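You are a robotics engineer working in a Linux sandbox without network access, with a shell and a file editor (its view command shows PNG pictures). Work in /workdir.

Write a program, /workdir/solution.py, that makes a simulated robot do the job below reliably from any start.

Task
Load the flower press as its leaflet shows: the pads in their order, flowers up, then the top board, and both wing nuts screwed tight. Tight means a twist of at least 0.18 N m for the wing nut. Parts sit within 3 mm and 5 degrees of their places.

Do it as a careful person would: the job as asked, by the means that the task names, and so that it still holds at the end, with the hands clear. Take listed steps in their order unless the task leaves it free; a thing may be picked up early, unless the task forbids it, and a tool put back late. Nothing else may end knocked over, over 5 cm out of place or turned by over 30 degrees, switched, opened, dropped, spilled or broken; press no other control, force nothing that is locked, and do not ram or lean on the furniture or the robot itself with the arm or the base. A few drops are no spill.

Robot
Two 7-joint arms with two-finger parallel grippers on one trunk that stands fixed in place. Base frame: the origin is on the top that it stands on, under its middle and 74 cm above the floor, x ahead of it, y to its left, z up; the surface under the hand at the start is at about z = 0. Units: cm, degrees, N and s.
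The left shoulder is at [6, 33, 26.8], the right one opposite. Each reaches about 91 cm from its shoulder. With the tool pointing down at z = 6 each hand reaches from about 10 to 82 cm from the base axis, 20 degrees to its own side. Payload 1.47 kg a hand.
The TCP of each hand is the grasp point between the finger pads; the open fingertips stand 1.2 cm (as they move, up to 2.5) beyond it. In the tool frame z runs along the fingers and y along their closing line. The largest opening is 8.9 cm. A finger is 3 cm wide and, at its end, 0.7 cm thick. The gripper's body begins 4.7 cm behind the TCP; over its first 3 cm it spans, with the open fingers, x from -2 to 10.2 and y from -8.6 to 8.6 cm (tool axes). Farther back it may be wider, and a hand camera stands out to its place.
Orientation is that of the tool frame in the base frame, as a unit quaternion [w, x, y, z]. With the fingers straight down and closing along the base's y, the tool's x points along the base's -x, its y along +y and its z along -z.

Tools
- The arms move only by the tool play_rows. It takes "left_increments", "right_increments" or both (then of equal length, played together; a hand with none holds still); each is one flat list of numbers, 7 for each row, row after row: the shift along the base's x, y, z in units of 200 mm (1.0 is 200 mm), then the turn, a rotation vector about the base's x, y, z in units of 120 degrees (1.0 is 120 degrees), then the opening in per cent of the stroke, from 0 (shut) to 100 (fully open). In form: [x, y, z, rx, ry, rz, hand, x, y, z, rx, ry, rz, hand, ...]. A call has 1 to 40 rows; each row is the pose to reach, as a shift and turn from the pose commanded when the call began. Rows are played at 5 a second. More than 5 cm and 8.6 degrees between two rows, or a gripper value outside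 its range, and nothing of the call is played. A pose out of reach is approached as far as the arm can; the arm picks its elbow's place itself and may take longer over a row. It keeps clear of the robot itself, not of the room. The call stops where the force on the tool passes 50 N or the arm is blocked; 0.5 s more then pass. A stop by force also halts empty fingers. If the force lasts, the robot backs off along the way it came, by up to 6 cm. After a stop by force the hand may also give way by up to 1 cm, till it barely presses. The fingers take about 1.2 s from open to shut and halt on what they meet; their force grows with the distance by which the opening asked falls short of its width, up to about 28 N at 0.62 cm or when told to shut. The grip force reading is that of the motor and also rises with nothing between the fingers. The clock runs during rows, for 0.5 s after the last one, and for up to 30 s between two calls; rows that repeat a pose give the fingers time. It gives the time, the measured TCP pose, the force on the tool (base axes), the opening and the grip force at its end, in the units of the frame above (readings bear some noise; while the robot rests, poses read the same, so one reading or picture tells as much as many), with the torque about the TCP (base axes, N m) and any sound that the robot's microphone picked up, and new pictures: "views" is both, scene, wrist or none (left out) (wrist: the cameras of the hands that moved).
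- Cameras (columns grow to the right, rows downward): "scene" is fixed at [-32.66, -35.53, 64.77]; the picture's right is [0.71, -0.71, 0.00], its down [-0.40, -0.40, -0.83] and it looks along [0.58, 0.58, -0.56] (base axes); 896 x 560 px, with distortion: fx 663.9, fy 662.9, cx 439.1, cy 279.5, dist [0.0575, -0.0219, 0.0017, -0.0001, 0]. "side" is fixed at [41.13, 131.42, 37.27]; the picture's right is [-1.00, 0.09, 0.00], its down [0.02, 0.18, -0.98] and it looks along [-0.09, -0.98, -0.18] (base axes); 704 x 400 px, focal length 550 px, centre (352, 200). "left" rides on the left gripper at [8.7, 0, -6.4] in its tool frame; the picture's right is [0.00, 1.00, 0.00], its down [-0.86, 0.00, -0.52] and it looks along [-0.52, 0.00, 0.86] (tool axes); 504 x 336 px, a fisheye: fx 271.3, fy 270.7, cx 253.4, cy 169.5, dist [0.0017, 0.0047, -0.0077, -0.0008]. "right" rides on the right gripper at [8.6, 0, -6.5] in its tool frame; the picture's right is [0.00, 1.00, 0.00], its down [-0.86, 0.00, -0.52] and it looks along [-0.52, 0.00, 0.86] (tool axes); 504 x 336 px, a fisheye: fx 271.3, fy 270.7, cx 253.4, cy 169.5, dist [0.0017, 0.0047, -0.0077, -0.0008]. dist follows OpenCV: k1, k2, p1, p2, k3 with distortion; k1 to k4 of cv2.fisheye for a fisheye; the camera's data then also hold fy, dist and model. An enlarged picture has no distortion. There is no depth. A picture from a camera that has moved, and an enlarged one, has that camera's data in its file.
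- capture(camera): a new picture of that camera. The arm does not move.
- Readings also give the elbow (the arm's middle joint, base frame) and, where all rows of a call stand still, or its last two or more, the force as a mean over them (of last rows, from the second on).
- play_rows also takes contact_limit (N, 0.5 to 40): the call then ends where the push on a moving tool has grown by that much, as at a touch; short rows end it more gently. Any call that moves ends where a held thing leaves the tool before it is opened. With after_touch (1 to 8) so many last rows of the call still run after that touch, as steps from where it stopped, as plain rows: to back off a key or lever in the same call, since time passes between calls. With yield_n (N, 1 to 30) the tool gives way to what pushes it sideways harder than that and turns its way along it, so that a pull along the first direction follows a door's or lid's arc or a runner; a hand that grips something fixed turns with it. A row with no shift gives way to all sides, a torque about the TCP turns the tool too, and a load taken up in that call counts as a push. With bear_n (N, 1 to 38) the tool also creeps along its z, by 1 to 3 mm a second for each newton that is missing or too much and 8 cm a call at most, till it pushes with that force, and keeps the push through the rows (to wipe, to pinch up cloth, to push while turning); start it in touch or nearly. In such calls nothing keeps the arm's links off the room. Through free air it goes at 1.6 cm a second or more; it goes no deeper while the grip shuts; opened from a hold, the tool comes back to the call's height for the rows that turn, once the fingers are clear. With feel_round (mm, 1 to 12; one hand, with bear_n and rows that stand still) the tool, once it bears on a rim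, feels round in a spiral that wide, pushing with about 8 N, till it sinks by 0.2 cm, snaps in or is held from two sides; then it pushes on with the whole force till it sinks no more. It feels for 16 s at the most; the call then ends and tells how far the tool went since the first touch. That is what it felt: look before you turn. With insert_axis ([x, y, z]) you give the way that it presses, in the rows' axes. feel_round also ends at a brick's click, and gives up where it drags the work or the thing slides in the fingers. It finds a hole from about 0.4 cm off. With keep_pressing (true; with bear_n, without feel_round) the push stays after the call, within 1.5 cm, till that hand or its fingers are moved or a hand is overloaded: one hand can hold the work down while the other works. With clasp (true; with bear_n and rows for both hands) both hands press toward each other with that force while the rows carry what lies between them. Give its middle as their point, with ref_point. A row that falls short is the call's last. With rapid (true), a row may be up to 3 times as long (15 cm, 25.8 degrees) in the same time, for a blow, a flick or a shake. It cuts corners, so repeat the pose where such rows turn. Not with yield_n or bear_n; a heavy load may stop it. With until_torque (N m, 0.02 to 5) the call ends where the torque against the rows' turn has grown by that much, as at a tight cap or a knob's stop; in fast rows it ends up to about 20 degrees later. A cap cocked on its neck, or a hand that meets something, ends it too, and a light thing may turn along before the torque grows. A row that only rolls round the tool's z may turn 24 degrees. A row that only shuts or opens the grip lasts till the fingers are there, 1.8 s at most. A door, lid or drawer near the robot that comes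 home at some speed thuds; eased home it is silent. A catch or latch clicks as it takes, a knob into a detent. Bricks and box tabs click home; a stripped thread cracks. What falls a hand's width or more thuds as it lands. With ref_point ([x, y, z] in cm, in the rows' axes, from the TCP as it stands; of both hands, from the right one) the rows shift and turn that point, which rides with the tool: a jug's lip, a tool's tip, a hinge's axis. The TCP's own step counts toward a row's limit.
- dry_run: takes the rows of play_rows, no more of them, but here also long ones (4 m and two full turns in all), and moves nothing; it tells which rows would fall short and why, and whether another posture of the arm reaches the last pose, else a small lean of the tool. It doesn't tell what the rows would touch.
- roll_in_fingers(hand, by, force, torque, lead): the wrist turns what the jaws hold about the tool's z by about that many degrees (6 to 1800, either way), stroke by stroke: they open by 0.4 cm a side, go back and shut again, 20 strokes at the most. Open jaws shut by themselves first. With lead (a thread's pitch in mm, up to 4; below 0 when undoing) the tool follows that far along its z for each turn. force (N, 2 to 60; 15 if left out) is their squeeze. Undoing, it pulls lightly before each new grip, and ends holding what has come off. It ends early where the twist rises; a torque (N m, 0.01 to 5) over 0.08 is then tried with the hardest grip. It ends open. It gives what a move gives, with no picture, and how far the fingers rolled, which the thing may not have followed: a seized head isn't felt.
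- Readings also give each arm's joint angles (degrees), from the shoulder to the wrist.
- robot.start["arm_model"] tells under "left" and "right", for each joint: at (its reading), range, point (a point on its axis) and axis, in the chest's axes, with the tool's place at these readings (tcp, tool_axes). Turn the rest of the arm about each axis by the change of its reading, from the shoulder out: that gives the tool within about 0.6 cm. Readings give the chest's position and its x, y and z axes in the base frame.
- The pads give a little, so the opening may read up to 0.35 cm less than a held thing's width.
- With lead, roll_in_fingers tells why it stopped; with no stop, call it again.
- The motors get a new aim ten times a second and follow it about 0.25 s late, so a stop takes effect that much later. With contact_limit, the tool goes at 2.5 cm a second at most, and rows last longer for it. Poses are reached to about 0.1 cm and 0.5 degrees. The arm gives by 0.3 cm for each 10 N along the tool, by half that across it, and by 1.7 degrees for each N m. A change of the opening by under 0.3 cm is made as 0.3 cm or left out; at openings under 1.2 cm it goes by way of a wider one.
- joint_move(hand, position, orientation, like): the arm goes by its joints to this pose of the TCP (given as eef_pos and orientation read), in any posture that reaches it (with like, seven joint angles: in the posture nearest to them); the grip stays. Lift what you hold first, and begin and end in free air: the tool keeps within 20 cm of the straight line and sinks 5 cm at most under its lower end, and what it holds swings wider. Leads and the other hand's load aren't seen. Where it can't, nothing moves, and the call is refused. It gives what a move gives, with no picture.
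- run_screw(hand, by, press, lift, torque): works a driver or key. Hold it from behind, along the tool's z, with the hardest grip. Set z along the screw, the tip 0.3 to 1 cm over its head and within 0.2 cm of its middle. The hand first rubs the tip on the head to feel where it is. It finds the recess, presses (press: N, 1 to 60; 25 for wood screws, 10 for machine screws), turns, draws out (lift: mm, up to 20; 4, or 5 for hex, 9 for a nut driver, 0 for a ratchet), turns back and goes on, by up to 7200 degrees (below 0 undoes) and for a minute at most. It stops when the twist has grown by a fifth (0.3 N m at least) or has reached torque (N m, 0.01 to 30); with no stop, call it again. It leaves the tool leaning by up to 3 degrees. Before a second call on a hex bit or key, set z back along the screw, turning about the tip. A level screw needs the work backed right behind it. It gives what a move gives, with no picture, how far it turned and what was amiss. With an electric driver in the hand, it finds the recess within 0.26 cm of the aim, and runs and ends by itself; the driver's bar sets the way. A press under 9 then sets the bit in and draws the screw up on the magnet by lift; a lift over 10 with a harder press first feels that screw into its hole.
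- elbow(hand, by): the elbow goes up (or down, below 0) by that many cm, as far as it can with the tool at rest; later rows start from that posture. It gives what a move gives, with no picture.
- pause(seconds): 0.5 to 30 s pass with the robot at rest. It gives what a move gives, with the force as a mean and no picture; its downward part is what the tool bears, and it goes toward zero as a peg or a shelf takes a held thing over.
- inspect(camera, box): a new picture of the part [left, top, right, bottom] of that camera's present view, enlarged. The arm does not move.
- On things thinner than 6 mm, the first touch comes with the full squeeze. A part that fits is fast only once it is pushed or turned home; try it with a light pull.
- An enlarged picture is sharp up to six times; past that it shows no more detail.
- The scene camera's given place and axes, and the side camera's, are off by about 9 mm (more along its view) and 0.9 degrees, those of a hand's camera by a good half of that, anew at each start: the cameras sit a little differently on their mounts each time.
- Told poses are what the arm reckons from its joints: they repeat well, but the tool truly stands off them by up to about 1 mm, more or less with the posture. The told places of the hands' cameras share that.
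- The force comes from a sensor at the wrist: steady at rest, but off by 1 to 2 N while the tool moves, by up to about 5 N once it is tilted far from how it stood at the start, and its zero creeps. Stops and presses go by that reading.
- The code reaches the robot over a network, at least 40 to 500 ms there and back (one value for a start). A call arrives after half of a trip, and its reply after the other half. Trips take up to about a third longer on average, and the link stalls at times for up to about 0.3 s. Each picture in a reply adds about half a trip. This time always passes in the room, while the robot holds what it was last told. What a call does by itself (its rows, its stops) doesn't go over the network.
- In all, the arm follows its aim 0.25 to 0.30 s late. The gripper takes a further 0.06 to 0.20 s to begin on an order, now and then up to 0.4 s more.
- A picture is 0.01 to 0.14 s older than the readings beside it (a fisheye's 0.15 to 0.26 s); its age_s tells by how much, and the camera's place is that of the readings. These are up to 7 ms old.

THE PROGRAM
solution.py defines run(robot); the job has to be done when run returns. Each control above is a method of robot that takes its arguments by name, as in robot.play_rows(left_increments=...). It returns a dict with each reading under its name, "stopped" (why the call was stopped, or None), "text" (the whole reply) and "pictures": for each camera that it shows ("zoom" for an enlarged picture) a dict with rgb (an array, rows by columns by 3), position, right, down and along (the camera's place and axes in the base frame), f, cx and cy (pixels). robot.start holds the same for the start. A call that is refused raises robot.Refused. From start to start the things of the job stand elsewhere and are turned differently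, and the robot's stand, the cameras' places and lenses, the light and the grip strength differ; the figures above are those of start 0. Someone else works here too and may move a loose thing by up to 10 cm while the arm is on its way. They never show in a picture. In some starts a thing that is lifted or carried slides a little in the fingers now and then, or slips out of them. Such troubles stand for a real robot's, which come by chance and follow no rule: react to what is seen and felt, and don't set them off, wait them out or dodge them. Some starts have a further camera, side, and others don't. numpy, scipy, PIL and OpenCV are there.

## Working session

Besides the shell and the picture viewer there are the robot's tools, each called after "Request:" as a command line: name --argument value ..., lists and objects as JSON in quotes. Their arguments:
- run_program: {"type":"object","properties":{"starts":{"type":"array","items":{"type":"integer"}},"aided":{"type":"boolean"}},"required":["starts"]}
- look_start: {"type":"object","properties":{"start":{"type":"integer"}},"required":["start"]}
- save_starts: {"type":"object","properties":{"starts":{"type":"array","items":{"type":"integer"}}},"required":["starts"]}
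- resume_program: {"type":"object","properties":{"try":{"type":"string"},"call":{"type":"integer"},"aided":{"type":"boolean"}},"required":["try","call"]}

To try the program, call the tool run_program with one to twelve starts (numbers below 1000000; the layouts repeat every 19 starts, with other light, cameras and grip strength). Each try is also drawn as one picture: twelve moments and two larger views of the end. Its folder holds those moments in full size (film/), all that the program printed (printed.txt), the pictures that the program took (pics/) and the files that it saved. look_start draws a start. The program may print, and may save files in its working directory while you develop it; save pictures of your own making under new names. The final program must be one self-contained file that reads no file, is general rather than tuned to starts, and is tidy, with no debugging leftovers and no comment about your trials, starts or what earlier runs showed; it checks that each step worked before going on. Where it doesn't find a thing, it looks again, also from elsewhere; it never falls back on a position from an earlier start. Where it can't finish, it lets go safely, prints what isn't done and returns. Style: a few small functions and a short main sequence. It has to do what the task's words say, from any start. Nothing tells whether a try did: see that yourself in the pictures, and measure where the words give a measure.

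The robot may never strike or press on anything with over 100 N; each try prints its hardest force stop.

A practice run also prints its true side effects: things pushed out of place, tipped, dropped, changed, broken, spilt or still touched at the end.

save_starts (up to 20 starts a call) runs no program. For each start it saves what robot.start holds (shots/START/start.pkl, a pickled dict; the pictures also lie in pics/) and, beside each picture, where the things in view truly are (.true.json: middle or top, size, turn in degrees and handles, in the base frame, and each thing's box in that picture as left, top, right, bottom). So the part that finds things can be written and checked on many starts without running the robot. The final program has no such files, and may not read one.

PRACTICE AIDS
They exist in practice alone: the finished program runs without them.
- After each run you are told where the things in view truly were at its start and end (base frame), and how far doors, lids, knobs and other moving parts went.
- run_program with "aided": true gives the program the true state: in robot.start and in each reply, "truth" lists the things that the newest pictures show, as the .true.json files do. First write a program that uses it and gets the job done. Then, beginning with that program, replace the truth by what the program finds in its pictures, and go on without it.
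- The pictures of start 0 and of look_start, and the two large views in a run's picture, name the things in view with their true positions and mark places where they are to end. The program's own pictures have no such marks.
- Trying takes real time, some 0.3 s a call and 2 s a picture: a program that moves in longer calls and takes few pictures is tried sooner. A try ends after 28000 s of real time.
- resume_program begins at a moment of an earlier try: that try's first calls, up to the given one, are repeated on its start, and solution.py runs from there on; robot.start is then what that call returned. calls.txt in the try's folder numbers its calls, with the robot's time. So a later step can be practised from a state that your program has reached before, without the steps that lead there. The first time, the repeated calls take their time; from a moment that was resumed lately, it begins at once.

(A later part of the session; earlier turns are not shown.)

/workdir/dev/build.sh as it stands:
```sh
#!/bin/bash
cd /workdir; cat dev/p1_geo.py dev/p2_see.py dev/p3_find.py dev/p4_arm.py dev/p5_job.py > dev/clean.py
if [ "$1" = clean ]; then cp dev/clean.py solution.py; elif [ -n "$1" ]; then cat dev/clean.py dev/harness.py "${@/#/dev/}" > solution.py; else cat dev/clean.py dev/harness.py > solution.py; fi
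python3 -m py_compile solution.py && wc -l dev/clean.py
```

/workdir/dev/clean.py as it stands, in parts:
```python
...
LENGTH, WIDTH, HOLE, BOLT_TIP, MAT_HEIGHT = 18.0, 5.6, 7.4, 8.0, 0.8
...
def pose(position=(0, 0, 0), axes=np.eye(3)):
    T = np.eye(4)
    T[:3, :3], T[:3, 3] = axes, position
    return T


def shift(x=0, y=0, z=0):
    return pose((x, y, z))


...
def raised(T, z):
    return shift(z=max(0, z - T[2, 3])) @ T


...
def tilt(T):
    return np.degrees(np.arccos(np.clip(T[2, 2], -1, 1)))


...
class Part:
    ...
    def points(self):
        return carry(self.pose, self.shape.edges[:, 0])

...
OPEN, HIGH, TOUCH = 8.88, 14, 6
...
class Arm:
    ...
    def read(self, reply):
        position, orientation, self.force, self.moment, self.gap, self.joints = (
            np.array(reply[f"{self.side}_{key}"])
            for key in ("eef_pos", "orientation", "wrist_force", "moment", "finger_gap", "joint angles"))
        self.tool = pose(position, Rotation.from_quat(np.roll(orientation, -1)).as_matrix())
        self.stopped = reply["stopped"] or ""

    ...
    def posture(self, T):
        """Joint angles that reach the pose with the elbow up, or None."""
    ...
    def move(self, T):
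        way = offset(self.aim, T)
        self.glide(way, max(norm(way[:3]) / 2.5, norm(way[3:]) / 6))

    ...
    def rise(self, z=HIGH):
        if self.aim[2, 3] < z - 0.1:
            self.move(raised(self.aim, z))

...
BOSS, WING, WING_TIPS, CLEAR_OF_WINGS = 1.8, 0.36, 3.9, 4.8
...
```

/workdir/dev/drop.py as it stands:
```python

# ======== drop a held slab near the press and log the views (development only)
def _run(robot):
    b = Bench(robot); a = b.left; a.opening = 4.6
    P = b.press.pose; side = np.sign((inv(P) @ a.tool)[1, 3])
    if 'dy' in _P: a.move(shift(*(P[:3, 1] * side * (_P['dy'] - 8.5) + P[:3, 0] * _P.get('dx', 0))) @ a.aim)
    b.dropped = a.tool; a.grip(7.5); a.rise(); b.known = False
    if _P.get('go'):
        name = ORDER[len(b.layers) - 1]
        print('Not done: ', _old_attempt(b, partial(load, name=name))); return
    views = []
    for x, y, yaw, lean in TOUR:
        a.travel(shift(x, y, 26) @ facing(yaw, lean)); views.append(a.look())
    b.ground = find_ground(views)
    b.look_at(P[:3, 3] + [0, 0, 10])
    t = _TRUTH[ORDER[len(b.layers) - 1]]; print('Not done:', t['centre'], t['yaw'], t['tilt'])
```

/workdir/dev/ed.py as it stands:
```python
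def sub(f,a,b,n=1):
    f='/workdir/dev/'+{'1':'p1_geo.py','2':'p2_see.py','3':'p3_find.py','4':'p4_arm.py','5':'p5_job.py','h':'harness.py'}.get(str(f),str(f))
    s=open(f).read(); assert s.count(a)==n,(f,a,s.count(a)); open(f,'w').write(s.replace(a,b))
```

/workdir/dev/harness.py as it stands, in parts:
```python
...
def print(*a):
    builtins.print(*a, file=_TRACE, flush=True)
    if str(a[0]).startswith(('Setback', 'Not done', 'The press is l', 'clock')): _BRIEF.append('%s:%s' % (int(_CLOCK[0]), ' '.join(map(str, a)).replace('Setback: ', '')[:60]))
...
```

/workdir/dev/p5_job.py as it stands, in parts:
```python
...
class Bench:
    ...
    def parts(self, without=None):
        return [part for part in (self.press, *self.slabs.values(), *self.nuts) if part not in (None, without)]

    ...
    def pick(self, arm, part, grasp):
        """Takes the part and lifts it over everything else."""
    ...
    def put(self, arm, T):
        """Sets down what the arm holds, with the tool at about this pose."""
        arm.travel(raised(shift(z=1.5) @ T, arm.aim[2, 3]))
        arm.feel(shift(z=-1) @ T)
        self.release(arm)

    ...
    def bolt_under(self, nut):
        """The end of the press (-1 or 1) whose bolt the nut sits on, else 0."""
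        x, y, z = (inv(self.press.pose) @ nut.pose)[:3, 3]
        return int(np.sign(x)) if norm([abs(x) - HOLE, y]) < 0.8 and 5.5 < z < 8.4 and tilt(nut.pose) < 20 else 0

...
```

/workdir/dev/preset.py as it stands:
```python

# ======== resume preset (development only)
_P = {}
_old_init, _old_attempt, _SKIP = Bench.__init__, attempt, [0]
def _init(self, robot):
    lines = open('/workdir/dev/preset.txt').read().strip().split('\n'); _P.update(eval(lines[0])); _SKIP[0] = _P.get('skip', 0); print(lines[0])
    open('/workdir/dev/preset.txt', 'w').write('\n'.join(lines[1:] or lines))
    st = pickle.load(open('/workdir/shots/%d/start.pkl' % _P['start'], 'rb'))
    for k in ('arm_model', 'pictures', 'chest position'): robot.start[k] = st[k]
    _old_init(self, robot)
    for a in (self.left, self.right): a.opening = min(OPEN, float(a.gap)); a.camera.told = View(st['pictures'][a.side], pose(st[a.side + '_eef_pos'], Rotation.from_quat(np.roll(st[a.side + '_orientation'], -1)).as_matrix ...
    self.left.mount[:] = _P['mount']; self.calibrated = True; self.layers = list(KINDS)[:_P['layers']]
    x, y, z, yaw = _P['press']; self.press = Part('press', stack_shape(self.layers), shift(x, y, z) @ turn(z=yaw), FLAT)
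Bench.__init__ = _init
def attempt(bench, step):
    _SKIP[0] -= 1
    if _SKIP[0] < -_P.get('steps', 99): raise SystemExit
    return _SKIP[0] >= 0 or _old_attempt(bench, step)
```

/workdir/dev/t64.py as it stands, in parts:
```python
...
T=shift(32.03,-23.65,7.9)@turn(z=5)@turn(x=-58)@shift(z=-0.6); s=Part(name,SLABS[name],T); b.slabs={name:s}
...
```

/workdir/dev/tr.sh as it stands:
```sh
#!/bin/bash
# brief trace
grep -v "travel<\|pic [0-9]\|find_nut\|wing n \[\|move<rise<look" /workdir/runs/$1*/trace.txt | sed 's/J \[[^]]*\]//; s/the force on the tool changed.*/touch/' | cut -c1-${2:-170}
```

```bash
cd /workdir/dev && cat > e14.py <<'E'
from ed import sub
sub(4,'''    def travel(self, T, joints=None):''','''    def reaches(self, T):
        """Whether the arm can come straight down to the pose; with a nearly straight wrist it would lurch."""
        low, high = self.posture(T), self.posture(raised(T, HIGH))
        return low is not None and high is not None and min(low[5], high[5]) * np.sign(low[5]) > 16 < abs(high[5])

    def travel(self, T, joints=None):''')
sub(4,'''min(low[5], high[5]) * np.sign(low[5]) > 16 < abs(high[5])''','''min(abs(low[5]), high[5] * np.sign(low[5])) > 16''')
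sub(5,'''        return ((points[:, 2] > floor).all() and clear and T[2, 2] < -0.4 and abs(T[2, 1]) < 0.75
                and arm.posture(T) is not None and arm.posture(raised(T, HIGH)) is not None)
''','''        return (points[:, 2] > floor).all() and clear and T[2, 2] < -0.4 and abs(T[2, 1]) < 0.75 and arm.reaches(T)
''')
sub(5,'''WORKPLACE = np.array([30, 4])
''','''WORKPLACE = np.array([30, 4])
Hold = namedtuple("Hold", "arm home height")
''')
sub(5,'''    def pick(self, arm, part, grasp):
        """Takes the part and lifts it over everything else."""''','''    def pick(self, arm, part, grasp, upending=False):
        """Takes the part and lifts it so high that it clears everything else."""''')
sub(5,'''        self.held = arm, T
        below = [other for other in self.parts(part) if not (part is self.press and self.bolt_under(other))]
        lift = max([MAT_HEIGHT, *(other.points[:, 2].max() for other in below)]) + 1.3 - part.points[:, 2].min()
        arm.move(shift(z=max(lift, 1.5)) @ T)
''','''        below = [other for other in self.parts(part) if not (part is self.press and self.bolt_under(other))]
        top = max([MAT_HEIGHT, *(other.points[:, 2].max() for other in below)])
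        hanging = norm(part.points - T[:3, 3], axis=1).max() if upending else T[2, 3] - part.points[:, 2].min()
        self.held = Hold(arm, T, max(top + 1.3 + hanging, T[2, 3] + 1.5))
        arm.rise(self.held.height)
''')
sub(5,'''    def put(self, arm, T):
        """Sets down what the arm holds, with the tool at about this pose."""
        arm.travel(raised(shift(z=1.5) @ T, arm.aim[2, 3]))
''','''    def put(self, T):
        """Carries what is held over everything else and sets it down, with the tool at about this pose."""
        arm, _, height = self.held
        arm.rise(height)
        arm.travel(raised(shift(z=1.5) @ T, height))
''')
sub(5,'''self.held[0].tool, None''','''self.held.arm.tool, None''')
sub(5,'''        self.pick(arm, part, grasp)
        self.missed.append(part.pose @ grasp.pose)
        if abs(tilt(goal) - tilt(part.pose)) > 20:
            arm.rise(BOLT_TIP + 1 + norm(part.points - (part.pose @ grasp.pose)[:3, 3], axis=1).max())
''','''        self.pick(arm, part, grasp, upending=abs(tilt(goal) - tilt(part.pose)) > 20)
        self.missed.append(self.held.home)
''')
sub(5,'self.put(arm, goal @ grasp.pose)','self.put(goal @ grasp.pose)')
sub(5,'''        if self.held and self.held[0].gap > self.held[0].opening + WING / 2:
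            arm, home = self.held
            try:
                self.put(arm, home)
''','''        if self.held and self.held.arm.gap > self.held.arm.opening + WING / 2:
            arm, home, _ = self.held
            try:
                self.put(home)
''')
E
python3 e14.py && ./build.sh preset.py drop.py && grep -n "held" p5_job.py | cut -c1-150; python3 t65.py; python3 t64.py | head -18; cat t55.py | head -40
```

```text
1264 dev/clean.py
20:        self.held, self.dropped, self.missed = None, None, []
208:        self.held = Hold(arm, T, max(top + 1.3 + hanging, T[2, 3] + 1.5))
209:        arm.rise(self.held.height)
213:        """Carries what is held over everything else and sets it down, with the tool at about this pose."""
214:        arm, _, height = self.held
221:        if self.held:
222:            self.dropped, self.held = self.held.arm.tool, None
234:        self.missed.append(self.held.home)
280:        """Puts back what is still held, opens both hands and lifts them."""
282:        if self.held and self.held.arm.gap > self.held.arm.opening + WING / 2:
283:            arm, home, _ = self.held
325:    """Measures the held slab beside the press and lowers it over the bolts; tells whether it went down."""
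359:    """Measures the held nut over its bolt and lowers it, probing about where it catches on the tip."""
  7.6s ('left', 5.6, array([ 0.  , -0.  , -1.38, -0.  ,  0.  ,  0.  ]), array([24. ,  6. ,  1.7]), 15, 180)
  6.5s ('left', 5.6, array([   8.55,    0.  ,   -1.75,   70.33,    0.  , -165.69]), array([24.  ,  6.  ,  9.26]), 15, 70)

  5.3s ('left', 5.6, array([  -0.81,   -0.  ,   -1.92,  -31.26,   -0.  , -177.27]), array([24.  ,  6.  ,  2.56]), -165, 161)
  2.9s ('left', 5.6, array([  -0.81,   -0.  ,   -1.92,  -31.26,   -0.  , -177.27]), array([24.  ,  6.  ,  2.56]), -165, 161)
  2.8s ('left', 5.6, array([  -0.81,   -0.  ,   -1.92,  -31.26,   -0.  , -177.27]), array([24.  ,  6.  ,  2.56]), -165, 161)

[(array([24.,  6.]), -165), (array([24.,  6.]), 15)] 20
58 [ 32.03 -23.65   7.9 ]
  0.9s ('right', 0.95, array([   0.34,   -3.74,    0.5 ,   20.53, -116.4 , -116.4 ]), array([34.  ,  7.  ,  3.09]), 90, 55)
58 [ 32.03 -25.65   7.9 ]
  0.5s ('left', 0.95, array([   0.34,    3.74,    0.5 ,  -20.53, -116.4 ,  116.4 ]), array([34.  ,  7.  ,  3.09]), -90, 55)
40 [ 32.03 -23.65   7.9 ]
  1.2s ('left', 5.6, array([  6.5 ,   0.  ,   2.28, 180.  ,   0.  ,   0.  ]), array([34. ,  7. ,  0.8]), 90, 0)
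122 [ 32.03 -23.65   7.9 ]
  0.4s ('left', 0.95, array([  0.34,  -3.74,   0.5 , -89.  , -15.69,  15.69]), array([32.  ,  8.  ,  3.09]), 45, 55)
90 [ 32.03 -18.     2.8 ]
  0.5s ('left', 0.95, array([  0. ,  -3.8,   0.5, -90. ,  -0. ,  -0. ]), array([34.  ,  7.  ,  3.09]), 90, 55)
75 [ 32.03 -20.3    2.8 ]
  0.5s None
105 [ 32.03 -20.3    2.8 ]
  0.6s None
90 [ 32.03 -10.3    2.8 ]
  0.6s ('left', 0.95, array([  -0.  ,    3.8 ,    0.5 ,    0.  ,  127.28, -127.28]), array([34.  ,  7.  ,  3.09]), 90, 55)
180 [ 32.03 -10.3    0.6 ]
  16.6s ('left', 5.6, array([ 0.  , -0.  , -1.38, -0.  ,  0.  ,  0.  ]), array([32.,  8.,  2.]), 60, 180)
from t20 import *
for k in range(19):
    b=bench_for(k); b.slabs={}; b.nuts=[]; b.layers=list(KINDS); b.press=Part('press',stack_shape(b.layers),shift(34,-22)@turn(z=-30),FLAT); t=time.time()
    P=[T for T in b.places(b.press,(0,180)) if all(workable(b,T@turn(z=s),e) for s,e in product((-8,8),(-1,1)))]
    print(k,len(P),[(*T[:3,3].round(1).tolist(),round(heading(T[:,0]))) for T in P[:4]],'%.1fs'%(time.time()-t))
for end in (-1,1):
  for x in range(24,38,2): print(x,''.join('#' if workable(b,shift(x,y),end) else '.' for y in range(-24,18,2)))
```

```bash
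cd /workdir/dev && cat t20.py | head -50; python3 t55.py 2>&1 | cut -c1-150 | tail -36
```

```text
import pickle,json,glob,time,sys
exec(open('/workdir/dev/clean.py').read()); np.set_printoptions(precision=1,suppress=True,linewidth=200)
class R:
    class Refused(Exception): pass
def bench_for(k):
    r=R(); r.start=pickle.load(open(f'/workdir/shots/{k}/start.pkl','rb')); b=Bench(r); th={}; nuts=[]
    for f in glob.glob(f'/workdir/shots/{k}/pics/*.true.json'):
        for t in json.load(open(f))['things']:
            if t['name']=='wing nut':
                if all(t['centre']!=n['centre'] for n in nuts): nuts.append(t)
            else: th[t['name']]=t
    m=th['craft board']; l=carry(inv(pose(m['centre'])@turn(z=m['yaw'])),FLOOR); b.ground=((abs(l[...,0])<22.5)&(abs(l[...,1])<14.75))*.8
    def P(t,h):
        o=[pose(t['centre'])@turn(z=t['yaw'])@turn(*np.array(a)*t['tilt'])@shift(z=-h) for a in((1,0,0),(-1,0,0),(0,1,0),(0,-1,0))]
        g=grid([-9,-4,0,4,9],[-2.8,2.8],[0]).reshape(-1,3) if h!=1.1 else np.c_[circle(.9),np.zeros(24)]
        return min(o,key=lambda T:abs((carry(T,g)[:,2]-lookup(b.ground,carry(T,g))).min()))
    b.press=Part('press',SLABS[BASE],P(th[BASE],4)); b.slabs={n:Part(n,SLABS[n],P(th[n],KINDS[n].thickness/2)) for n in ORDER if n in th}
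    b.nuts=[Part('wing nut',NUT,P(t,1.1)) for t in nuts]
    return b
def show(p,plan): return '%s:'%p.name[:4]+('NONE' if plan is None else '%s%s'%(plan[0].side[0],twist(plan[1].pose@turn(x=180)@turn(z=180*(plan[1].pose[0,0]<0)))[[0,2,4]] ))
if __name__=='__main__':
  b=bench_for(0)
  for a in(b.left,b.right): T=a.forward(a.resting)[0]; print(T[:3,3],T[:3,2],a.forward(a.joints)[0][:3,3]-a.tool[:3,3])
  for k in range(19):
    b=bench_for(k); t=time.time(); plan=b.plan(b.press,BOLT_GRASPS,b.places(b.press)[:80],(b.left,b.right)); out=[show(b.press,plan)]
    if plan: b.press.pose=plan[2]@turn(z=180*(plan[2][0,0]<0)); out.append('to %s y%d'%(plan[2][:3,3],heading(plan[2][:,0])))
    for n in ORDER:
        if n in b.slabs: s=b.slabs.pop(n); p=b.plan(s,SLAB_GRASPS,[b.press.pose@shift(z=stack_height(b.layers))],[b.left]); out.append(show(s,p).replace('l[0.  2.3 0. ]','ok'))
        b.layers=b.layers+[n]; b.press.shape=stack_shape(b.layers)
    for n in b.nuts: out.append(show(n,b.plan(n,NUT_GRASPS[:2],[pose(b.bolt(1,7.25)[:3,3])@turn(z=y) for y in(90,-90)],[b.left]))+str(n.middle))
    print(k,'%.1fs'%(time.time()-t),*out)
0 46 [(30.0, 3.0, 0.8, 0), (30.0, 4.0, 0.8, 0), (30.0, 2.0, 0.8, 0), (30.0, 4.0, 0.8, 180)] 4.0s
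1 30 [(32.0, 1.0, 0.0, 0), (34.0, 1.0, 0.0, 0), (34.0, 0.0, 0.0, 0), (32.0, 1.0, 0.0, 180)] 4.5s
2 72 [(30.0, 4.0, 0.8, 0), (30.0, 3.0, 0.8, 0), (32.0, 4.0, 0.8, 0), (30.0, 5.0, 0.8, 0)] 4.7s
3 46 [(30.0, 4.0, 0.8, 0), (30.0, 3.0, 0.8, 0), (30.0, 2.0, 0.8, 0), (30.0, 5.0, 0.8, 0)] 3.9s
4 36 [(32.0, 2.0, 0.0, 0), (30.0, 2.0, 0.0, 0), (32.0, 1.0, 0.0, 0), (34.0, 1.0, 0.0, 0)] 4.9s
5 46 [(30.0, 3.0, 0.8, 0), (30.0, 4.0, 0.8, 0), (30.0, 2.0, 0.8, 0), (30.0, 4.0, 0.8, 180)] 3.9s
6 66 [(30.0, 4.0, 0.8, 0), (32.0, 4.0, 0.8, 0), (32.0, 3.0, 0.8, 0), (30.0, 3.0, 0.8, 0)] 4.7s
7 46 [(30.0, 3.0, 0.8, 0), (30.0, 4.0, 0.8, 0), (30.0, 2.0, 0.8, 0), (30.0, 4.0, 0.8, 180)] 3.9s
8 50 [(30.0, 4.0, 0.0, 0), (30.0, 3.0, 0.0, 0), (32.0, 4.0, 0.0, 0), (32.0, 5.0, 0.0, 0)] 5.3s
9 58 [(32.0, 6.0, 0.8, 0), (34.0, 7.0, 0.8, 0), (34.0, 6.0, 0.8, 0), (32.0, 6.0, 0.8, 180)] 4.4s
10 30 [(34.0, 9.0, 0.8, 0), (34.0, 9.0, 0.8, 180), (34.0, 10.0, 0.8, 0), (32.0, 9.0, 0.8, 0)] 4.1s
11 46 [(30.0, 3.0, 0.8, 0), (30.0, 4.0, 0.8, 0), (30.0, 2.0, 0.8, 0), (30.0, 4.0, 0.8, 180)] 3.6s
12 46 [(30.0, 4.0, 0.8, 0), (30.0, 3.0, 0.8, 0), (30.0, 5.0, 0.8, 0), (30.0, 2.0, 0.8, 0)] 3.9s
13 54 [(30.0, 5.0, 0.8, 0), (32.0, 6.0, 0.8, 0), (32.0, 5.0, 0.8, 0), (34.0, 5.0, 0.8, 0)] 4.3s
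14 14 [(30.0, 2.0, 0.0, 0), (30.0, 2.0, 0.0, 180), (32.0, 11.0, 0.8, 0), (30.0, 10.0, 0.8, 0)] 3.1s
15 50 [(30.0, 4.0, 0.0, 0), (30.0, 3.0, 0.0, 0), (32.0, 4.0, 0.0, 0), (32.0, 5.0, 0.0, 0)] 5.1s
16 78 [(30.0, 4.0, 0.8, 0), (30.0, 3.0, 0.8, 0), (30.0, 2.0, 0.8, 0), (32.0, 4.0, 0.8, 0)] 4.5s
17 50 [(30.0, 4.0, 0.0, 0), (30.0, 3.0, 0.0, 0), (32.0, 4.0, 0.0, 0), (32.0, 5.0, 0.0, 0)] 5.2s
18 74 [(30.0, 4.0, 0.8, 0), (32.0, 4.0, 0.8, 0), (30.0, 5.0, 0.8, 0), (32.0, 5.0, 0.8, 0)] 4.6s
24 .....#############...
26 ....###############..
28 .##################..
30 ####################.
32 #####################
34 #####################
36 .....................
24 ................#####
26 ..............#######
28 .............########
30 ............#########
32 ............#########
34 ............#########
36 ...........##########
```

```bash
cd /workdir/dev && python3 t20.py 2>&1 | cut -c1-260 | tail -19; M="'mount':[-0.5007,0.1883,-0.5082,-0.0043,0.2348,-0.0444],'go':1"; cat > preset.txt <<E
{'start':57,'layers':1,'press':(27.96,-23.05,0,-61),$M}
E
```

```text
0 4.5s pres:l[  7.4   5.5 -11.8] to [ 28. -23.   0.] y-59 butt:ok corn:ok dog :ok plai:ok top :ok wing:l[0.  2.7 0. ][ 14.6 -11.6   0.8] wing:l[0.  2.7 0. ][22.1 -3.1  1.6]
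1 4.3s pres:l[-7.4  5.5 23.5] to [ 32. -16.   0.] y0 butt:ok corn:ok dog :ok plai:ok top :ok wing:l[0.  2.7 0. ][24.7  9.6  1.6] wing:l[0.  2.7 0. ][41.2 -3.4  0.8]
2 4.6s pres:l[  7.4   5.5 -11.8] to [ 32. -24.   0.] y180 butt:ok corn:ok dog :ok plai:ok top :ok wing:l[0.  2.7 0. ][ 20.5 -12.5   0.8] wing:l[0.  2.7 0. ][22.3 -0.6  1.6]
3 4.4s pres:l[-7.4  5.5 -0. ] to [ 26. -22.   0.] y150 butt:ok corn:ok dog :ok plai:ok top :ok wing:l[0.  2.7 0. ][ 15.8 -12.    0.8] wing:l[0.  2.7 0. ][22.  -3.6  1.6]
4 4.4s pres:l[ 7.4  5.5 11.8] to [34. -8.  0.] y-149 butt:ok corn:ok dog :ok plai:ok top :ok wing:l[0.  2.7 0. ][25.   6.5  1.6] wing:l[0.  2.7 0. ][25.3  0.1  0.8]
5 3.8s pres:l[-7.4  5.5 -0. ] to [ 34. -21.   0.] y180 butt:ok corn:ok dog :NONE plai:ok top :ok wing:l[0.  2.7 0. ][24.9 -9.2  0.8] wing:l[-0.   2.7  0. ][35.2 -9.6  0.8]
6 4.4s pres:l[  7.4   5.5 -11.8] to [ 30. -14.   0.] y180 butt:ok corn:ok dog :ok plai:ok top :ok wing:l[0.  2.7 0. ][20.   2.6  1.6] wing:NONE[21.3 -3.6  0.8]
7 4.4s pres:l[  7.4   5.5 -11.8] to [ 32. -23.   0.] y150 butt:ok corn:ok dog :ok plai:ok top :ok wing:NONE[11.4 -5.8  1. ] wing:l[0.  2.7 0. ][ 17.  -11.5   0.8]
8 4.3s pres:l[ 7.4  5.5 23.5] to [ 30. -11.   0.] y0 butt:ok corn:ok dog :ok plai:ok top :ok wing:NONE[19.9 18.2  1.6] wing:l[0.  2.7 0. ][20.1  2.4  0.8]
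9 4.4s pres:l[  7.4   5.5 -11.8] to [ 34. -21.   0.] y0 butt:ok corn:ok dog :ok plai:ok top :ok wing:l[0.  2.7 0. ][21.3  7.7  1.6] wing:l[0.  2.7 0. ][21.2 -5.3  0.8]
10 4.5s pres:l[  7.4   5.5 -11.8] to [ 32. -16.   0.] y0 butt:ok corn:ok dog :ok plai:ok top :l[-0.   2.3  0. ] wing:l[0.  2.7 0. ][24.2  9.8  1.6] wing:l[0.  2.7 0. ][23.  -1.9  0.8]
11 4.4s pres:l[-7.4  5.5 11.8] to [ 34. -24.   0.] y-149 butt:ok corn:ok dog :ok plai:ok top :ok wing:l[0.  2.7 0. ][42.4 -0.8  1.6] wing:NONE[12.7 -0.7  0.9]
12 4.6s pres:l[  7.4   5.5 -11.8] to [ 34. -17.   0.] y0 butt:ok corn:ok dog :ok plai:ok top :ok wing:l[0.  2.7 0. ][18.5 10.   1.6] wing:l[0.  2.7 0. ][17.6 -9.   0.8]
13 4.3s pres:l[ 7.4  5.5 -0. ] to [ 26. -17.   0.] y-59 butt:ok corn:ok dog :ok plai:ok top :ok wing:l[0.  2.7 0. ][27.1 11.4  1.6] wing:l[0.  2.7 0. ][ 34.7 -10.4   0.8]
14 4.6s pres:l[  7.4   5.5 -23.5] to [ 32. -14.   0.] y0 butt:ok corn:ok dog :ok plai:ok top :l[2.  2.3 0. ] wing:NONE[13.   6.4  0.8] wing:NONE[13.5 12.2  1.2]
15 4.3s pres:r[-7.4  5.5 11.8] to [ 32. -14.   0.] y180 butt:ok corn:ok dog :ok plai:ok top :ok wing:l[0.  2.7 0. ][25.8  5.9  0.8] wing:NONE[21.1 19.5  1.6]
16 4.3s pres:l[ -7.4   5.5 -11.8] to [ 30. -20.   0.] y150 butt:ok corn:ok dog :ok plai:ok top :ok wing:l[0.  2.7 0. ][22.2 11.2  1.6] wing:l[0.  2.7 0. ][ 37.3 -11.7   0.8]
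17 4.3s pres:l[-7.4  5.5 23.5] to [ 30. -12.   0.] y180 butt:ok corn:ok dog :ok plai:ok top :ok wing:l[0.  2.7 0. ][22.7  1.5  0.8] wing:NONE[23.3  9.5  1.2]
18 4.8s pres:l[  7.4   5.5 -11.8] to [ 34. -23.   0.] y180 butt:ok corn:ok dog :ok plai:ok top :ok wing:l[0.  2.7 0. ][20.1 -8.3  0.8] wing:l[0.  2.7 0. ][19.  10.   1.6]
```

Request:
resume_program --try "039_start57" --call 84 --aided true

```text
start 57: the program ran to its end; ended at 383 s after 125 calls; force stops 0; side effects: none; picture: runs/042_start57/film.png
truly, at the start (base frame, cm): press base middle [18.3, 18.9, 4.8], turned -90.0 degrees; buttercup pad middle [33.7, 8.4, 1.3], turned 0.0 degrees; cornflower pad middle [33.7, 35.4, 1.3], turned 0.0 degrees; dog rose pad middle [33.7, 17.4, 1.3], turned 0.0 degrees; plain pad middle [33.7, 26.4, 1.3], turned 0.0 degrees; top board middle [38.3, -7.7, 1.2], turned -84.0 degrees; wing nut middle [14.6, -11.6, 1.1], turned -155.0 degrees; wing nut middle [22.1, -3.1, 1.9], turned 19.0 degrees; leaflet middle [55.4, 17.9, 13.3], turned -90.0 degrees; craft board middle [28.8, 17.8, 0.4], turned -90.0 degrees; welcome sign middle [61.7, -21.4, 2.5], turned -90.0 degrees
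truly, at the end (base frame, cm): press base middle [27.9, -23.1, 4.0], turned -61.0 degrees; buttercup pad middle [27.9, -23.0, 2.1], turned -61.0 degrees; cornflower pad middle [33.7, 35.4, 1.3], turned 0.0 degrees; dog rose pad middle [33.7, 17.4, 1.3], turned 0.0 degrees; plain pad middle [33.7, 26.4, 1.3], turned 0.0 degrees; top board middle [38.3, -7.7, 1.2], turned -84.0 degrees; wing nut middle [14.6, -11.6, 1.1], turned -155.0 degrees; wing nut middle [22.1, -3.1, 1.9], turned 19.0 degrees; welcome sign middle [61.7, -21.4, 2.5], turned -90.0 degrees; ironing basket middle [51.7, -51.1, 4.5], turned 0.0 degrees
310:the left arm fell short: stopped (left hand): the held thing | 383:Not done:  True | 383:clock 383.2 cpu 43
```

```bash
cd /workdir/dev && grep -h "plan \|feel<put\|Setback\|==>" ../runs/042_start57/trace.txt | cut -c1-175; for r in 021 022 023 024 025 026 027 028; do echo $r $(head -1 ../runs/${r}_start57/trace.txt | grep -o "'layers.*'dy': *[0-9.]*") $(grep "Not done" ../runs/${r}_start57/trace.txt); done; sed -n 166,170p ../runs/026_start57/calls.txt
```

```text
202.9 plan [0.2s] buttercup pad none
202.9 plan [3.7s] buttercup pad left grasp [  -0.81   -0.     -1.92    0.   -160.     -0.  ] w5.6 goal [24.    6.    2.58] y-165 t161
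   . 233.7 l feel<put<relocate<set_aside [24.62  6.76  4.46] yaw 15 lean 27 F [-0.1 -0.1  0. ] Mz 0.01 gap 5.61 J [ 44  -4   0 159  56  33   6] row 19 (left hand): the force o
236.6 load [5.7s] ==> False {'name': 'buttercup pad'}
279.6 plan [0.2s] buttercup pad none
279.6 plan [4.8s] buttercup pad left grasp [  8.55   0.    -1.75  -0.   134.     0.  ] w5.6 goal [24.    6.    9.27] y15 t70
Setback: the left arm fell short: stopped (left hand): the held thing left the tool; the commanded pose is now the measured one
348.0 plan [0.7s] buttercup pad left grasp [ 0.    0.    2.28 -0.    0.    0.  ] w5.6 goal [ 28.01 -23.09   1.6 ] y-61 t0
383.2 load [1.4s] ==> True {'name': 'buttercup pad'}
021 'layers': 1, 'press': (27.96, -23.05, 0, -61), 'mount': [-0.5007, 0.1883, -0.5082, -0.0043, 0.2348, -0.0444], 'dy': 0.7 Not done: [28.6, -22.6, 9.7] -61.0 0
022 'layers': 1, 'press': (27.96, -23.05, 0, -61), 'mount': [-0.5007, 0.1883, -0.5082, -0.0043, 0.2348, -0.0444], 'dy': 2 Not done: [29.7, -22.0, 9.7] -61.0 0
023 'layers': 1, 'press': (27.96, -23.05, 0, -61), 'mount': [-0.5007, 0.1883, -0.5082, -0.0043, 0.2348, -0.0444], 'dy': 3.5 Not done: [32.3, -20.8, 1.5] -68.0 15
024 'layers': 1, 'press': (27.96, -23.05, 0, -61), 'mount': [-0.5007, 0.1883, -0.5082, -0.0043, 0.2348, -0.0444], 'dy': 5 Not done: [32.3, -20.7, 1.4] -61.0 19
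025 'layers': 5, 'press': (28.0, -23.1, 0, -61), 'mount': [-0.5007, 0.1883, -0.5082, -0.0043, 0.2348, -0.0444], 'dy': 0.7 Not done: [33.4, -20.7, 0.6] -64.0 0
026 'layers': 5, 'press': (28.0, -23.1, 0, -61), 'mount': [-0.5007, 0.1883, -0.5082, -0.0043, 0.2348, -0.0444], 'dy': 2 Not done: [29.8, -22.1, 9.2] -61.0 0
027 'layers': 5, 'press': (28.0, -23.1, 0, -61), 'mount': [-0.5007, 0.1883, -0.5082, -0.0043, 0.2348, -0.0444], 'dy': 3.5 Not done: [31.9, -20.5, 2.8] -64.0 90
028 'layers': 5, 'press': (28.0, -23.1, 0, -61), 'mount': [-0.5007, 0.1883, -0.5082, -0.0043, 0.2348, -0.0444], 'dy': 5 Not done: [32.9, -19.5, 0.6] -62.0 0
166 286.5 s play_rows
167 288.2 s play_rows
168 289.3 s play_rows
169 291.8 s joint_move
170 293.4 s joint_move
```

```bash
cd /workdir/dev && M="'mount':[-0.5007,0.1883,-0.5082,-0.0043,0.2348,-0.0444],'go':1"; cat > preset.txt <<E
{'start':57,'layers':5,'press':(28.0,-23.1,0,-61),$M}
E
```

```text
(no output)
```

Request:
resume_program --try "027_start57" --call 168 --aided true

```text
start 57: the program ran to its end; ended at 573 s after 138 calls; force stops 0; side effects: none; picture: runs/043_start57/film.png
truly, at the start (base frame, cm): press base middle [18.3, 18.9, 4.8], turned -90.0 degrees; buttercup pad middle [33.7, 8.4, 1.3], turned 0.0 degrees; cornflower pad middle [33.7, 35.4, 1.3], turned 0.0 degrees; dog rose pad middle [33.7, 17.4, 1.3], turned 0.0 degrees; plain pad middle [33.7, 26.4, 1.3], turned 0.0 degrees; top board middle [38.3, -7.7, 1.2], turned -84.0 degrees; wing nut middle [14.6, -11.6, 1.1], turned -155.0 degrees; wing nut middle [22.1, -3.1, 1.9], turned 19.0 degrees; leaflet middle [55.4, 17.9, 13.3], turned -90.0 degrees; craft board middle [28.8, 17.8, 0.4], turned -90.0 degrees; welcome sign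 middle [61.7, -21.4, 2.5], turned -90.0 degrees
truly, at the end (base frame, cm): press base middle [27.9, -23.1, 4.0], turned -61.0 degrees; buttercup pad middle [28.0, -23.2, 2.0], turned -61.0 degrees; cornflower pad middle [28.0, -23.2, 2.9], turned -61.0 degrees; dog rose pad middle [28.0, -23.1, 3.8], turned -61.0 degrees; plain pad middle [28.0, -23.2, 4.7], turned -61.0 degrees; top board middle [28.0, -23.2, 5.8], turned -61.0 degrees; wing nut middle [14.6, -11.6, 1.1], turned -155.0 degrees; wing nut middle [19.3, 1.3, 1.6], turned -152.0 degrees; welcome sign middle [61.7, -21.4, 2.5], turned -90.0 degrees; ironing basket middle [51.7, -51.1, 4.5], turned 0.0 degrees
493:the left arm fell short: stopped (left hand): the held thing | 572:Not done:  True | 572:clock 572.3 cpu 93
```

```bash
cd /workdir/dev; ./tr.sh 043_start57 180 | grep -v "rise\|grip<\|appraise_press\|^      \(press\|cornf\|dog\|plain\)\|survey \[\|move<" | head -50
```

```text
{'start':57,'layers':5,'press':(28.0,-23.1,0,-61),'mount':[-0.5007,0.1883,-0.5082,-0.0043,0.2348,-0.0444],'go':1}
334.2 find_tumbled [23.1s] top bo [ 32.   -20.5    2.85] y116 t90 err [ 0.1  -0.    0.05] y-0.1 t90
      top bo [ 32.   -20.5    2.85] y116 t90 err [ 0.1  -0.    0.05] y-0.1 t90
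368.5 plan [0.2s] top board none
368.5 plan [0.6s] top board none
368.5 plan [0.1s] top board left grasp [  0.03  -5.22   0.58  54.86  88.15 -87.53] w0.0 goal [ 32.54 -16.24   2.86] y116 t90
377.9 look_again [0.1s] top bo [ 31.97 -20.62   2.81] y116 t90 err [ 0.07 -0.12  0.01] y-0.3 t90
   . 380.1 l feel<approach<drag<relocate [ 32.04 -20.55  11.03] yaw 0 lean 1 F [ 0.3 -0.2  0.4] Mz 0.01 gap 0.00   
   . 382.5 l feel<drag<relocate<set_aside [ 32.04 -20.63   8.1 ] yaw 0 lean 1 F [ 0.6 -0.2  0.9] Mz 0.01 gap 0.00  row 8 (left hand): touch
   . 385.4 l drag<relocate<set_aside<load [ 32.01 -16.59   8.11] yaw -0 lean 0 F [ 0.4 -1.9  3.7] Mz 0.01 gap 0.00   
388.4 load [2.9s] ==> False {'name': 'top board'}
433.4 find_tumbled [22.7s] top bo [ 32.12 -15.99   2.92] y116 t90 err [0.12 0.01 0.12] y-0.1 t90
      top bo [ 32.12 -15.99   2.92] y116 t90 err [0.12 0.01 0.12] y-0.1 t90
471.8 plan [0.1s] top board none
471.8 plan [0.5s] top board left grasp [  -0.     -3.8     0.5     0.   -127.28  127.28] w0.9 goal [32.   12.    3.11] y45 t55
482.2 look_again [0.1s] top bo [ 32.07 -15.93   2.74] y116 t90 err [ 0.07  0.07 -0.06] y-0.3 t90
   . 485.0 l feel<approach<pick<relocate [ 32.16 -15.99   9.46] yaw -64 lean 1 F [ 0.4 -0.2  0. ] Mz 0.00 gap 3.19   
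   . 487.1 l feel<pick<relocate<set_aside [ 32.12 -15.95   6.45] yaw -64 lean 1 F [-0.2  0.5  0. ] Mz 0.02 gap 3.19   
Setback: the left arm fell short: stopped (left hand): the held thing left the tool; the commanded pose is now the measured one
      top bo [26.76 -0.53  1.41] y-95 t0 err [ 0.06 -0.03  0.01] y0.4 t0
541.2 plan [0.6s] top board left grasp [ 0.    0.    2.28 -0.    0.    0.  ] w5.6 goal [ 28.1  -23.18   5.2 ] y-61 t0
549.4 look_again [0.2s] top bo [26.74 -0.44  1.4 ] y-95 t0 F err [ 0.04  0.06 -0.  ] y0.3 t0
   . 553.7 l feel<approach<pick<load [26.67 -0.39  6.06] yaw 265 lean 0 F [ 0.5 -0.1  0.3] Mz 0.00 gap 7.01   
   . 555.6 l feel<pick<load [26.72 -0.4   3.07] yaw 265 lean 0 F [ 0.2 -0.1  0.3] Mz 0.00 gap 7.01   
   . 567.4 l feel<lower_onto<thread_slab [ 28.02 -23.1    7.52] yaw -61 lean 0 F [0.4 0.6 0.9] Mz -0.01 gap 5.61  row 10 (left hand): touch
567.4 thread_slab [0.2s] True grip [-0.08  0.    2.3   0.17 -0.24 -0.03] press press [ 28.02 -23.14   4.  ] y-61 t0 F err [ 0.12 -0.04  0.  ] y-0.2 t0
572.3 load [1.9s] ==> True {'name': 'top board'}
Not done:  True
clock 572.3 cpu 93
```

```bash
cd /workdir/dev; grep -A7 "487.1 l" ../runs/043_start57/trace.txt | cut -c1-230; grep -B6 -A1 "^Setback" ../runs/042_start57/trace.txt | cut -c1-230
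```

```text
   . 487.1 l feel<pick<relocate<set_aside [ 32.12 -15.95   6.45] yaw -64 lean 1 F [-0.2  0.5  0. ] Mz 0.02 gap 3.19 J [ 61  28   1 107  -2  46  -1]  
   . 488.6 l grip<close_on<pick<relocate [ 32.11 -15.96   6.48] yaw -64 lean 1 F [-0.1 -0.2  0.3] Mz 0.02 gap 1.21 J [ 61  28   1 107  -2  46  -1]  
   . 490.5 l move<rise<pick<relocate [ 32.17 -15.9   20.43] yaw -64 lean 1 F [ 0.3  0.  -0.8] Mz 0.01 gap 1.21 J [60 18  3 98 -2 65 -1]  
   . 492.3 l travel<travel<put<relocate [32.73 -2.55 20.48] yaw 262 lean 18 F [0.3 0.1 0. ] Mz 0.01 gap 0.56 J [ 54  11   0 106  -1  81 -46]  
   . 493.0 l travel<travel<put<relocate [32.72 -2.54 20.48] yaw 262 lean 18 F [0.4 0.  0.2] Mz 0.02 gap 0.00 J [ 54  11   0 106  -1  82 -46] ft hand): the held thing left the tool; the commanded pose is no 
Setback: the left arm fell short: stopped (left hand): the held thing left the tool; the commanded pose is now the measured one
   . 494.5 l grip<release<let_go [32.72 -2.54 20.47] yaw 262 lean 18 F [0.3 0.1 0.3] Mz 0.02 gap 3.01 J [ 54  11   0 106  -1  81 -46]  
   . 495.4 r grip<release<let_go [ 51.5  -32.98  49.78] yaw 0 lean 10 F [0.2 0.2 0. ] Mz 0.02 gap 8.87 J [ 6 -5 -6 80  0 95  0]  
295.4 look_again [0.2s] butter [24.2   5.63  1.25] y16 t180 F err [ 0.1   0.03 -0.05] y0.6 t180
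   . 299.9 l feel<approach<pick<relocate [34.46  8.48  5.57] yaw 196 lean 46 F [-0.3  0.   0.4] Mz 0.00 gap 7.01 J [  24   26    0  118   28   76 -157]  
   . 301.9 l feel<pick<relocate<set_aside [32.4   7.91  3.45] yaw 196 lean 46 F [0.2 0.3 0.5] Mz 0.03 gap 7.01 J [  25   26    2  122   30   72 -158]  
   . 303.4 l grip<close_on<pick<relocate [32.4   7.92  3.44] yaw 196 lean 46 F [0.4 0.4 0.6] Mz 0.02 gap 5.61 J [  25   26    2  122   30   72 -158]  
   . 306.1 l move<rise<pick<relocate [32.41  7.91 27.25] yaw 196 lean 46 F [ 0.1 -0.1 -0.1] Mz -0.01 gap 5.61 J [  22    4    3  110   28  103 -143]  
   . 310.9 l travel<put<relocate<set_aside [28.37  7.14 27.25] yaw 15 lean 64 F [0.2 0.  0.1] Mz 0.00 gap 4.59 J [ 20   9   3 112  36 112  35] ft hand): the held thing left the tool; the commanded pose is no ['heard: thud']
Setback: the left arm fell short: stopped (left hand): the held thing left the tool; the commanded pose is now the measured one
   . 312.4 l grip<release<let_go [28.36  7.14 27.25] yaw 15 lean 64 F [0.2 0.  0.1] Mz 0.00 gap 7.60 J [ 20   9   3 112  36 112  35]  
```

```bash
cd /workdir/dev && awk 'length>122 {print FILENAME": "FNR": "length}' p[1-5]_*.py; python3 -m pyflakes clean.py 2>&1 | head; python3 - <<'E'
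import ast,re
src=open('/workdir/dev/clean.py').read(); t=ast.parse(src)
names=[n.name for n in ast.walk(t) if isinstance(n,(ast.FunctionDef,ast.ClassDef))]+[x.id for n in t.body if isinstance(n,ast.Assign) for tg in n.targets for x in ast.walk(tg) if isinstance(x,ast.Name)]
print('unused:',[n for n in names if len(re.findall(r'\b'+n+r'\b',src))<2 and not n.startswith('__')])
print(sorted([(n.end_lineno-n.lineno+1,n.name) for n in ast.walk(t) if isinstance(n,ast.FunctionDef)])[-12:])
E
sed -n 1,135p p5_job.py
```

```text
p4_arm.py: 179: 129
p5_job.py: 48: 125
p5_job.py: 164: 123
p5_job.py: 337: 123
python3.13: No module named pyflakes
unused: ['run']
[(16, 'calibrate'), (16, 'load'), (16, 'places'), (17, 'refit'), (18, 'identify'), (20, 'tighten'), (21, 'drag'), (22, 'match'), (22, 'survey'), (24, 'solve'), (25, 'search'), (25, 'start_nut')]


# ---------------------------------------------------------------- the bench

TOUR = np.array([[26, 44, 0, 25], [24, 18, 0, 25], [24, -12, 0, 25], [28, 0, -90, 20], [27, 20, -160, 15]])
WORKPLACE = np.array([30, 4])
Hold = namedtuple("Hold", "arm home height")


class Bench:
    """Keeps track of what lies where, and moves it about."""

    def __init__(self, robot):
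        self.left = Arm(robot, "left", [60, 0, -110, 80, 0, 100, 0])
        self.right = Arm(robot, "right", [0, -5, 0, 80, 0, 95, 0])
        self.right.model["range"][1, 0] = -24  # keeps this elbow from swinging back toward the wall
        self.right_shoulder = np.r_[self.right.foot + [0, 8], robot.start["chest position"][2]]
        self.layers, self.press, self.slabs, self.nuts = [BASE], None, {}, []
        self.ground, self.known, self.calibrated = None, False, False
        self.held, self.dropped, self.missed = None, None, []
        self.random, self.surveys = np.random.default_rng(0), 0

    def parts(self, without=None):
        return [part for part in (self.press, *self.slabs.values(), *self.nuts) if part not in (None, without)]

    def bolt(self, end, z=BOLT_TIP):
        return self.press.pose @ shift(end * HOLE, 0, z)

    def far_edge(self):
        return FLOOR[self.ground > 0, 0].max()

    def column_distances(self, points):
        return norm(points[..., None, :2] - [self.left.foot, self.right.foot, (0, 0)], axis=-1)

    def press_stands_level(self):
        return self.press.spread is FLAT and np.ptp(lookup(self.ground, self.press.points)) == 0

    def covers_press(self, slab):
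        return self.press and lookup(height_chart([self.press]), slab.middle) > 0

    def obstacles(self, without=None):
        return widen(np.maximum(self.ground, height_chart(self.parts(without))), 0.2)

    def allows(self, arm, T, grasp, heights):
        """Whether the hand fits at this pose, clear of the parts, the leaflet and the robot's columns."""
        points = carry(T, hand_points(grasp))
        floor = np.maximum(lookup(heights, points) - 0.05, 1.4 * (points[:, 0] - self.far_edge() - 0.5))
        clear = (self.column_distances(points) > [8, 8, 6.5]).all() and norm(points - self.right_shoulder, axis=1).min() > 10
        return (points[:, 2] > floor).all() and clear and T[2, 2] < -0.4 and abs(T[2, 1]) < 0.75 and arm.reaches(T)

    # ---- looking

    def look_at(self, point, zoom=False):
        """A view of the point from above, or from as near above it as the left hand gets."""
        arm, heights = self.left, self.obstacles()
        arm.rise()
        for lean, swing in product((0, 30, 55), (0, 45, -45, 90, -90, 135, -135, 180)):
            T = pose(point) @ facing(heading(arm.aim[:, 0]) + swing, lean) @ shift(2 + lean / 12, 0, -12 - lean / 7)
            if self.allows(arm, T, SLAB_GRASPS[0], heights + 4):
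                arm.travel(T)
                return arm.look(point if zoom else None)
        raise Setback("there is no place to look from")

    def survey(self):
        """Looks the whole bench over, from other places each time."""
        self.right.rest()
        self.left.rise()
        views = []
        for x, y, yaw, lean in TOUR + self.random.uniform(-1, 1, TOUR.shape) * [2, 4, 30, 5] * min(self.surveys, 1):
            if self.left.posture(shift(x, y, 26) @ facing(yaw, lean)) is not None:
                self.left.travel(shift(x, y, 26) @ facing(yaw, lean))
                views.append(self.left.look())
        self.surveys += 1
        if not self.calibrated:
            self.left.mount[:] = 0
            self.calibrated = calibrate(views, self.left.mount, find_ground(views)) > 0.6
            need(self.calibrated, "the views do not agree")
        self.ground = find_ground(views)
        self.slabs = find_slabs(views, {1.6, stack_height(self.layers)}, self.far_edge() + 3)
        for due in ORDER[len(self.layers) - 1:][:1]:
            if self.dropped is not None and (due not in self.slabs or self.covers_press(self.slabs[due])):
                self.find_dropped(views, due)
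        self.find_press(views, self.layers)
        self.find_nuts(views)
        self.known = True

    def find_dropped(self, views, name):
        """Looks from two sides for a slab near where the hand last let go."""
        spot = np.r_[self.dropped[:2, 3] + self.random.uniform(-3, 3, 2), 10]
        views += [self.look_at(spot + side * self.dropped[:3, 1] * [1, 1, 0]) for side in (-6, 6)]
        others = [part for part in (self.press, *self.slabs.values()) if part.name not in (name, *self.layers)]
        slab = find_tumbled(views, name, spot, np.maximum(self.ground, height_chart(others)), others)
        need(slab, f"the {name} is not in sight")
        self.slabs[name] = slab

    def appraise_press(self, views, layers, T):
        """How well the views show a press with these layers near this pose: (share, part)."""
        kind, loose = KINDS[layers[-1]], list(self.slabs.values())
        if kind.petal == kind.face and self.press and T[:, 0] @ self.press.pose[:, 0] < 0:
            T = T @ turn(z=180)
        press = Part("press", stack_shape(layers), T)
        share = settle(press, views, self.ground, loose)
        face = press.pose @ shift(z=stack_height(layers))
        _, name, top = identify(views, face, loose)
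        tallies = name == layers[-1] and (kind.petal == kind.face or norm(offset(top, face)) < 90)
        return share * (tallies and -0.25 < press.points[:, 2].min() < 2), press

    def find_press(self, views, layers):
        """Finds the press with these layers, where it was or under a slab like its topmost."""
        starts = [self.press.pose] if self.press else []
        if layers[-1] in self.slabs:
            starts.append(self.slabs[layers[-1]].pose @ shift(z=-stack_height(layers[:-1])))
        self.slabs = {name: slab for name, slab in self.slabs.items() if name not in layers}
        for share, press in (self.appraise_press(views, layers, T) for T in starts if T[2, 3] > -0.4):
            if share > 0.5:
                self.layers, self.press = layers, press
                return
        hidden = layers == self.layers and any(map(self.covers_press, self.slabs.values()))
        need(hidden, "the press is not to be seen as it should be")

    def check_press(self, *added):
        self.find_press([self.look_at(self.press.pose[:3, 3] + [0, 0, 5])], [*self.layers, *added])

    def find_nuts(self, views):
        self.nuts = []
        beyond = FLOOR[..., 0] > self.far_edge() + 2
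        levels = np.where(beyond | (widen(height_chart(self.parts()), 0.6) > 0), np.nan, 0.6)
        spots = list(find_nut_spots(views, self.parts(), levels)[:6])
        if self.layers == list(KINDS):
            top = height_chart([self.press])
            spots[:0] = [self.bolt(end)[:3, 3] for end in (-1, 1)]
            spots += list(find_nut_spots(views, self.parts(), np.where(top > 0, top, np.nan))[:2])
        for spot in spots:
            if len(self.nuts) < 2 and all(norm(spot - nut.middle) > 2 for nut in self.nuts):
                with suppress(Setback):
```

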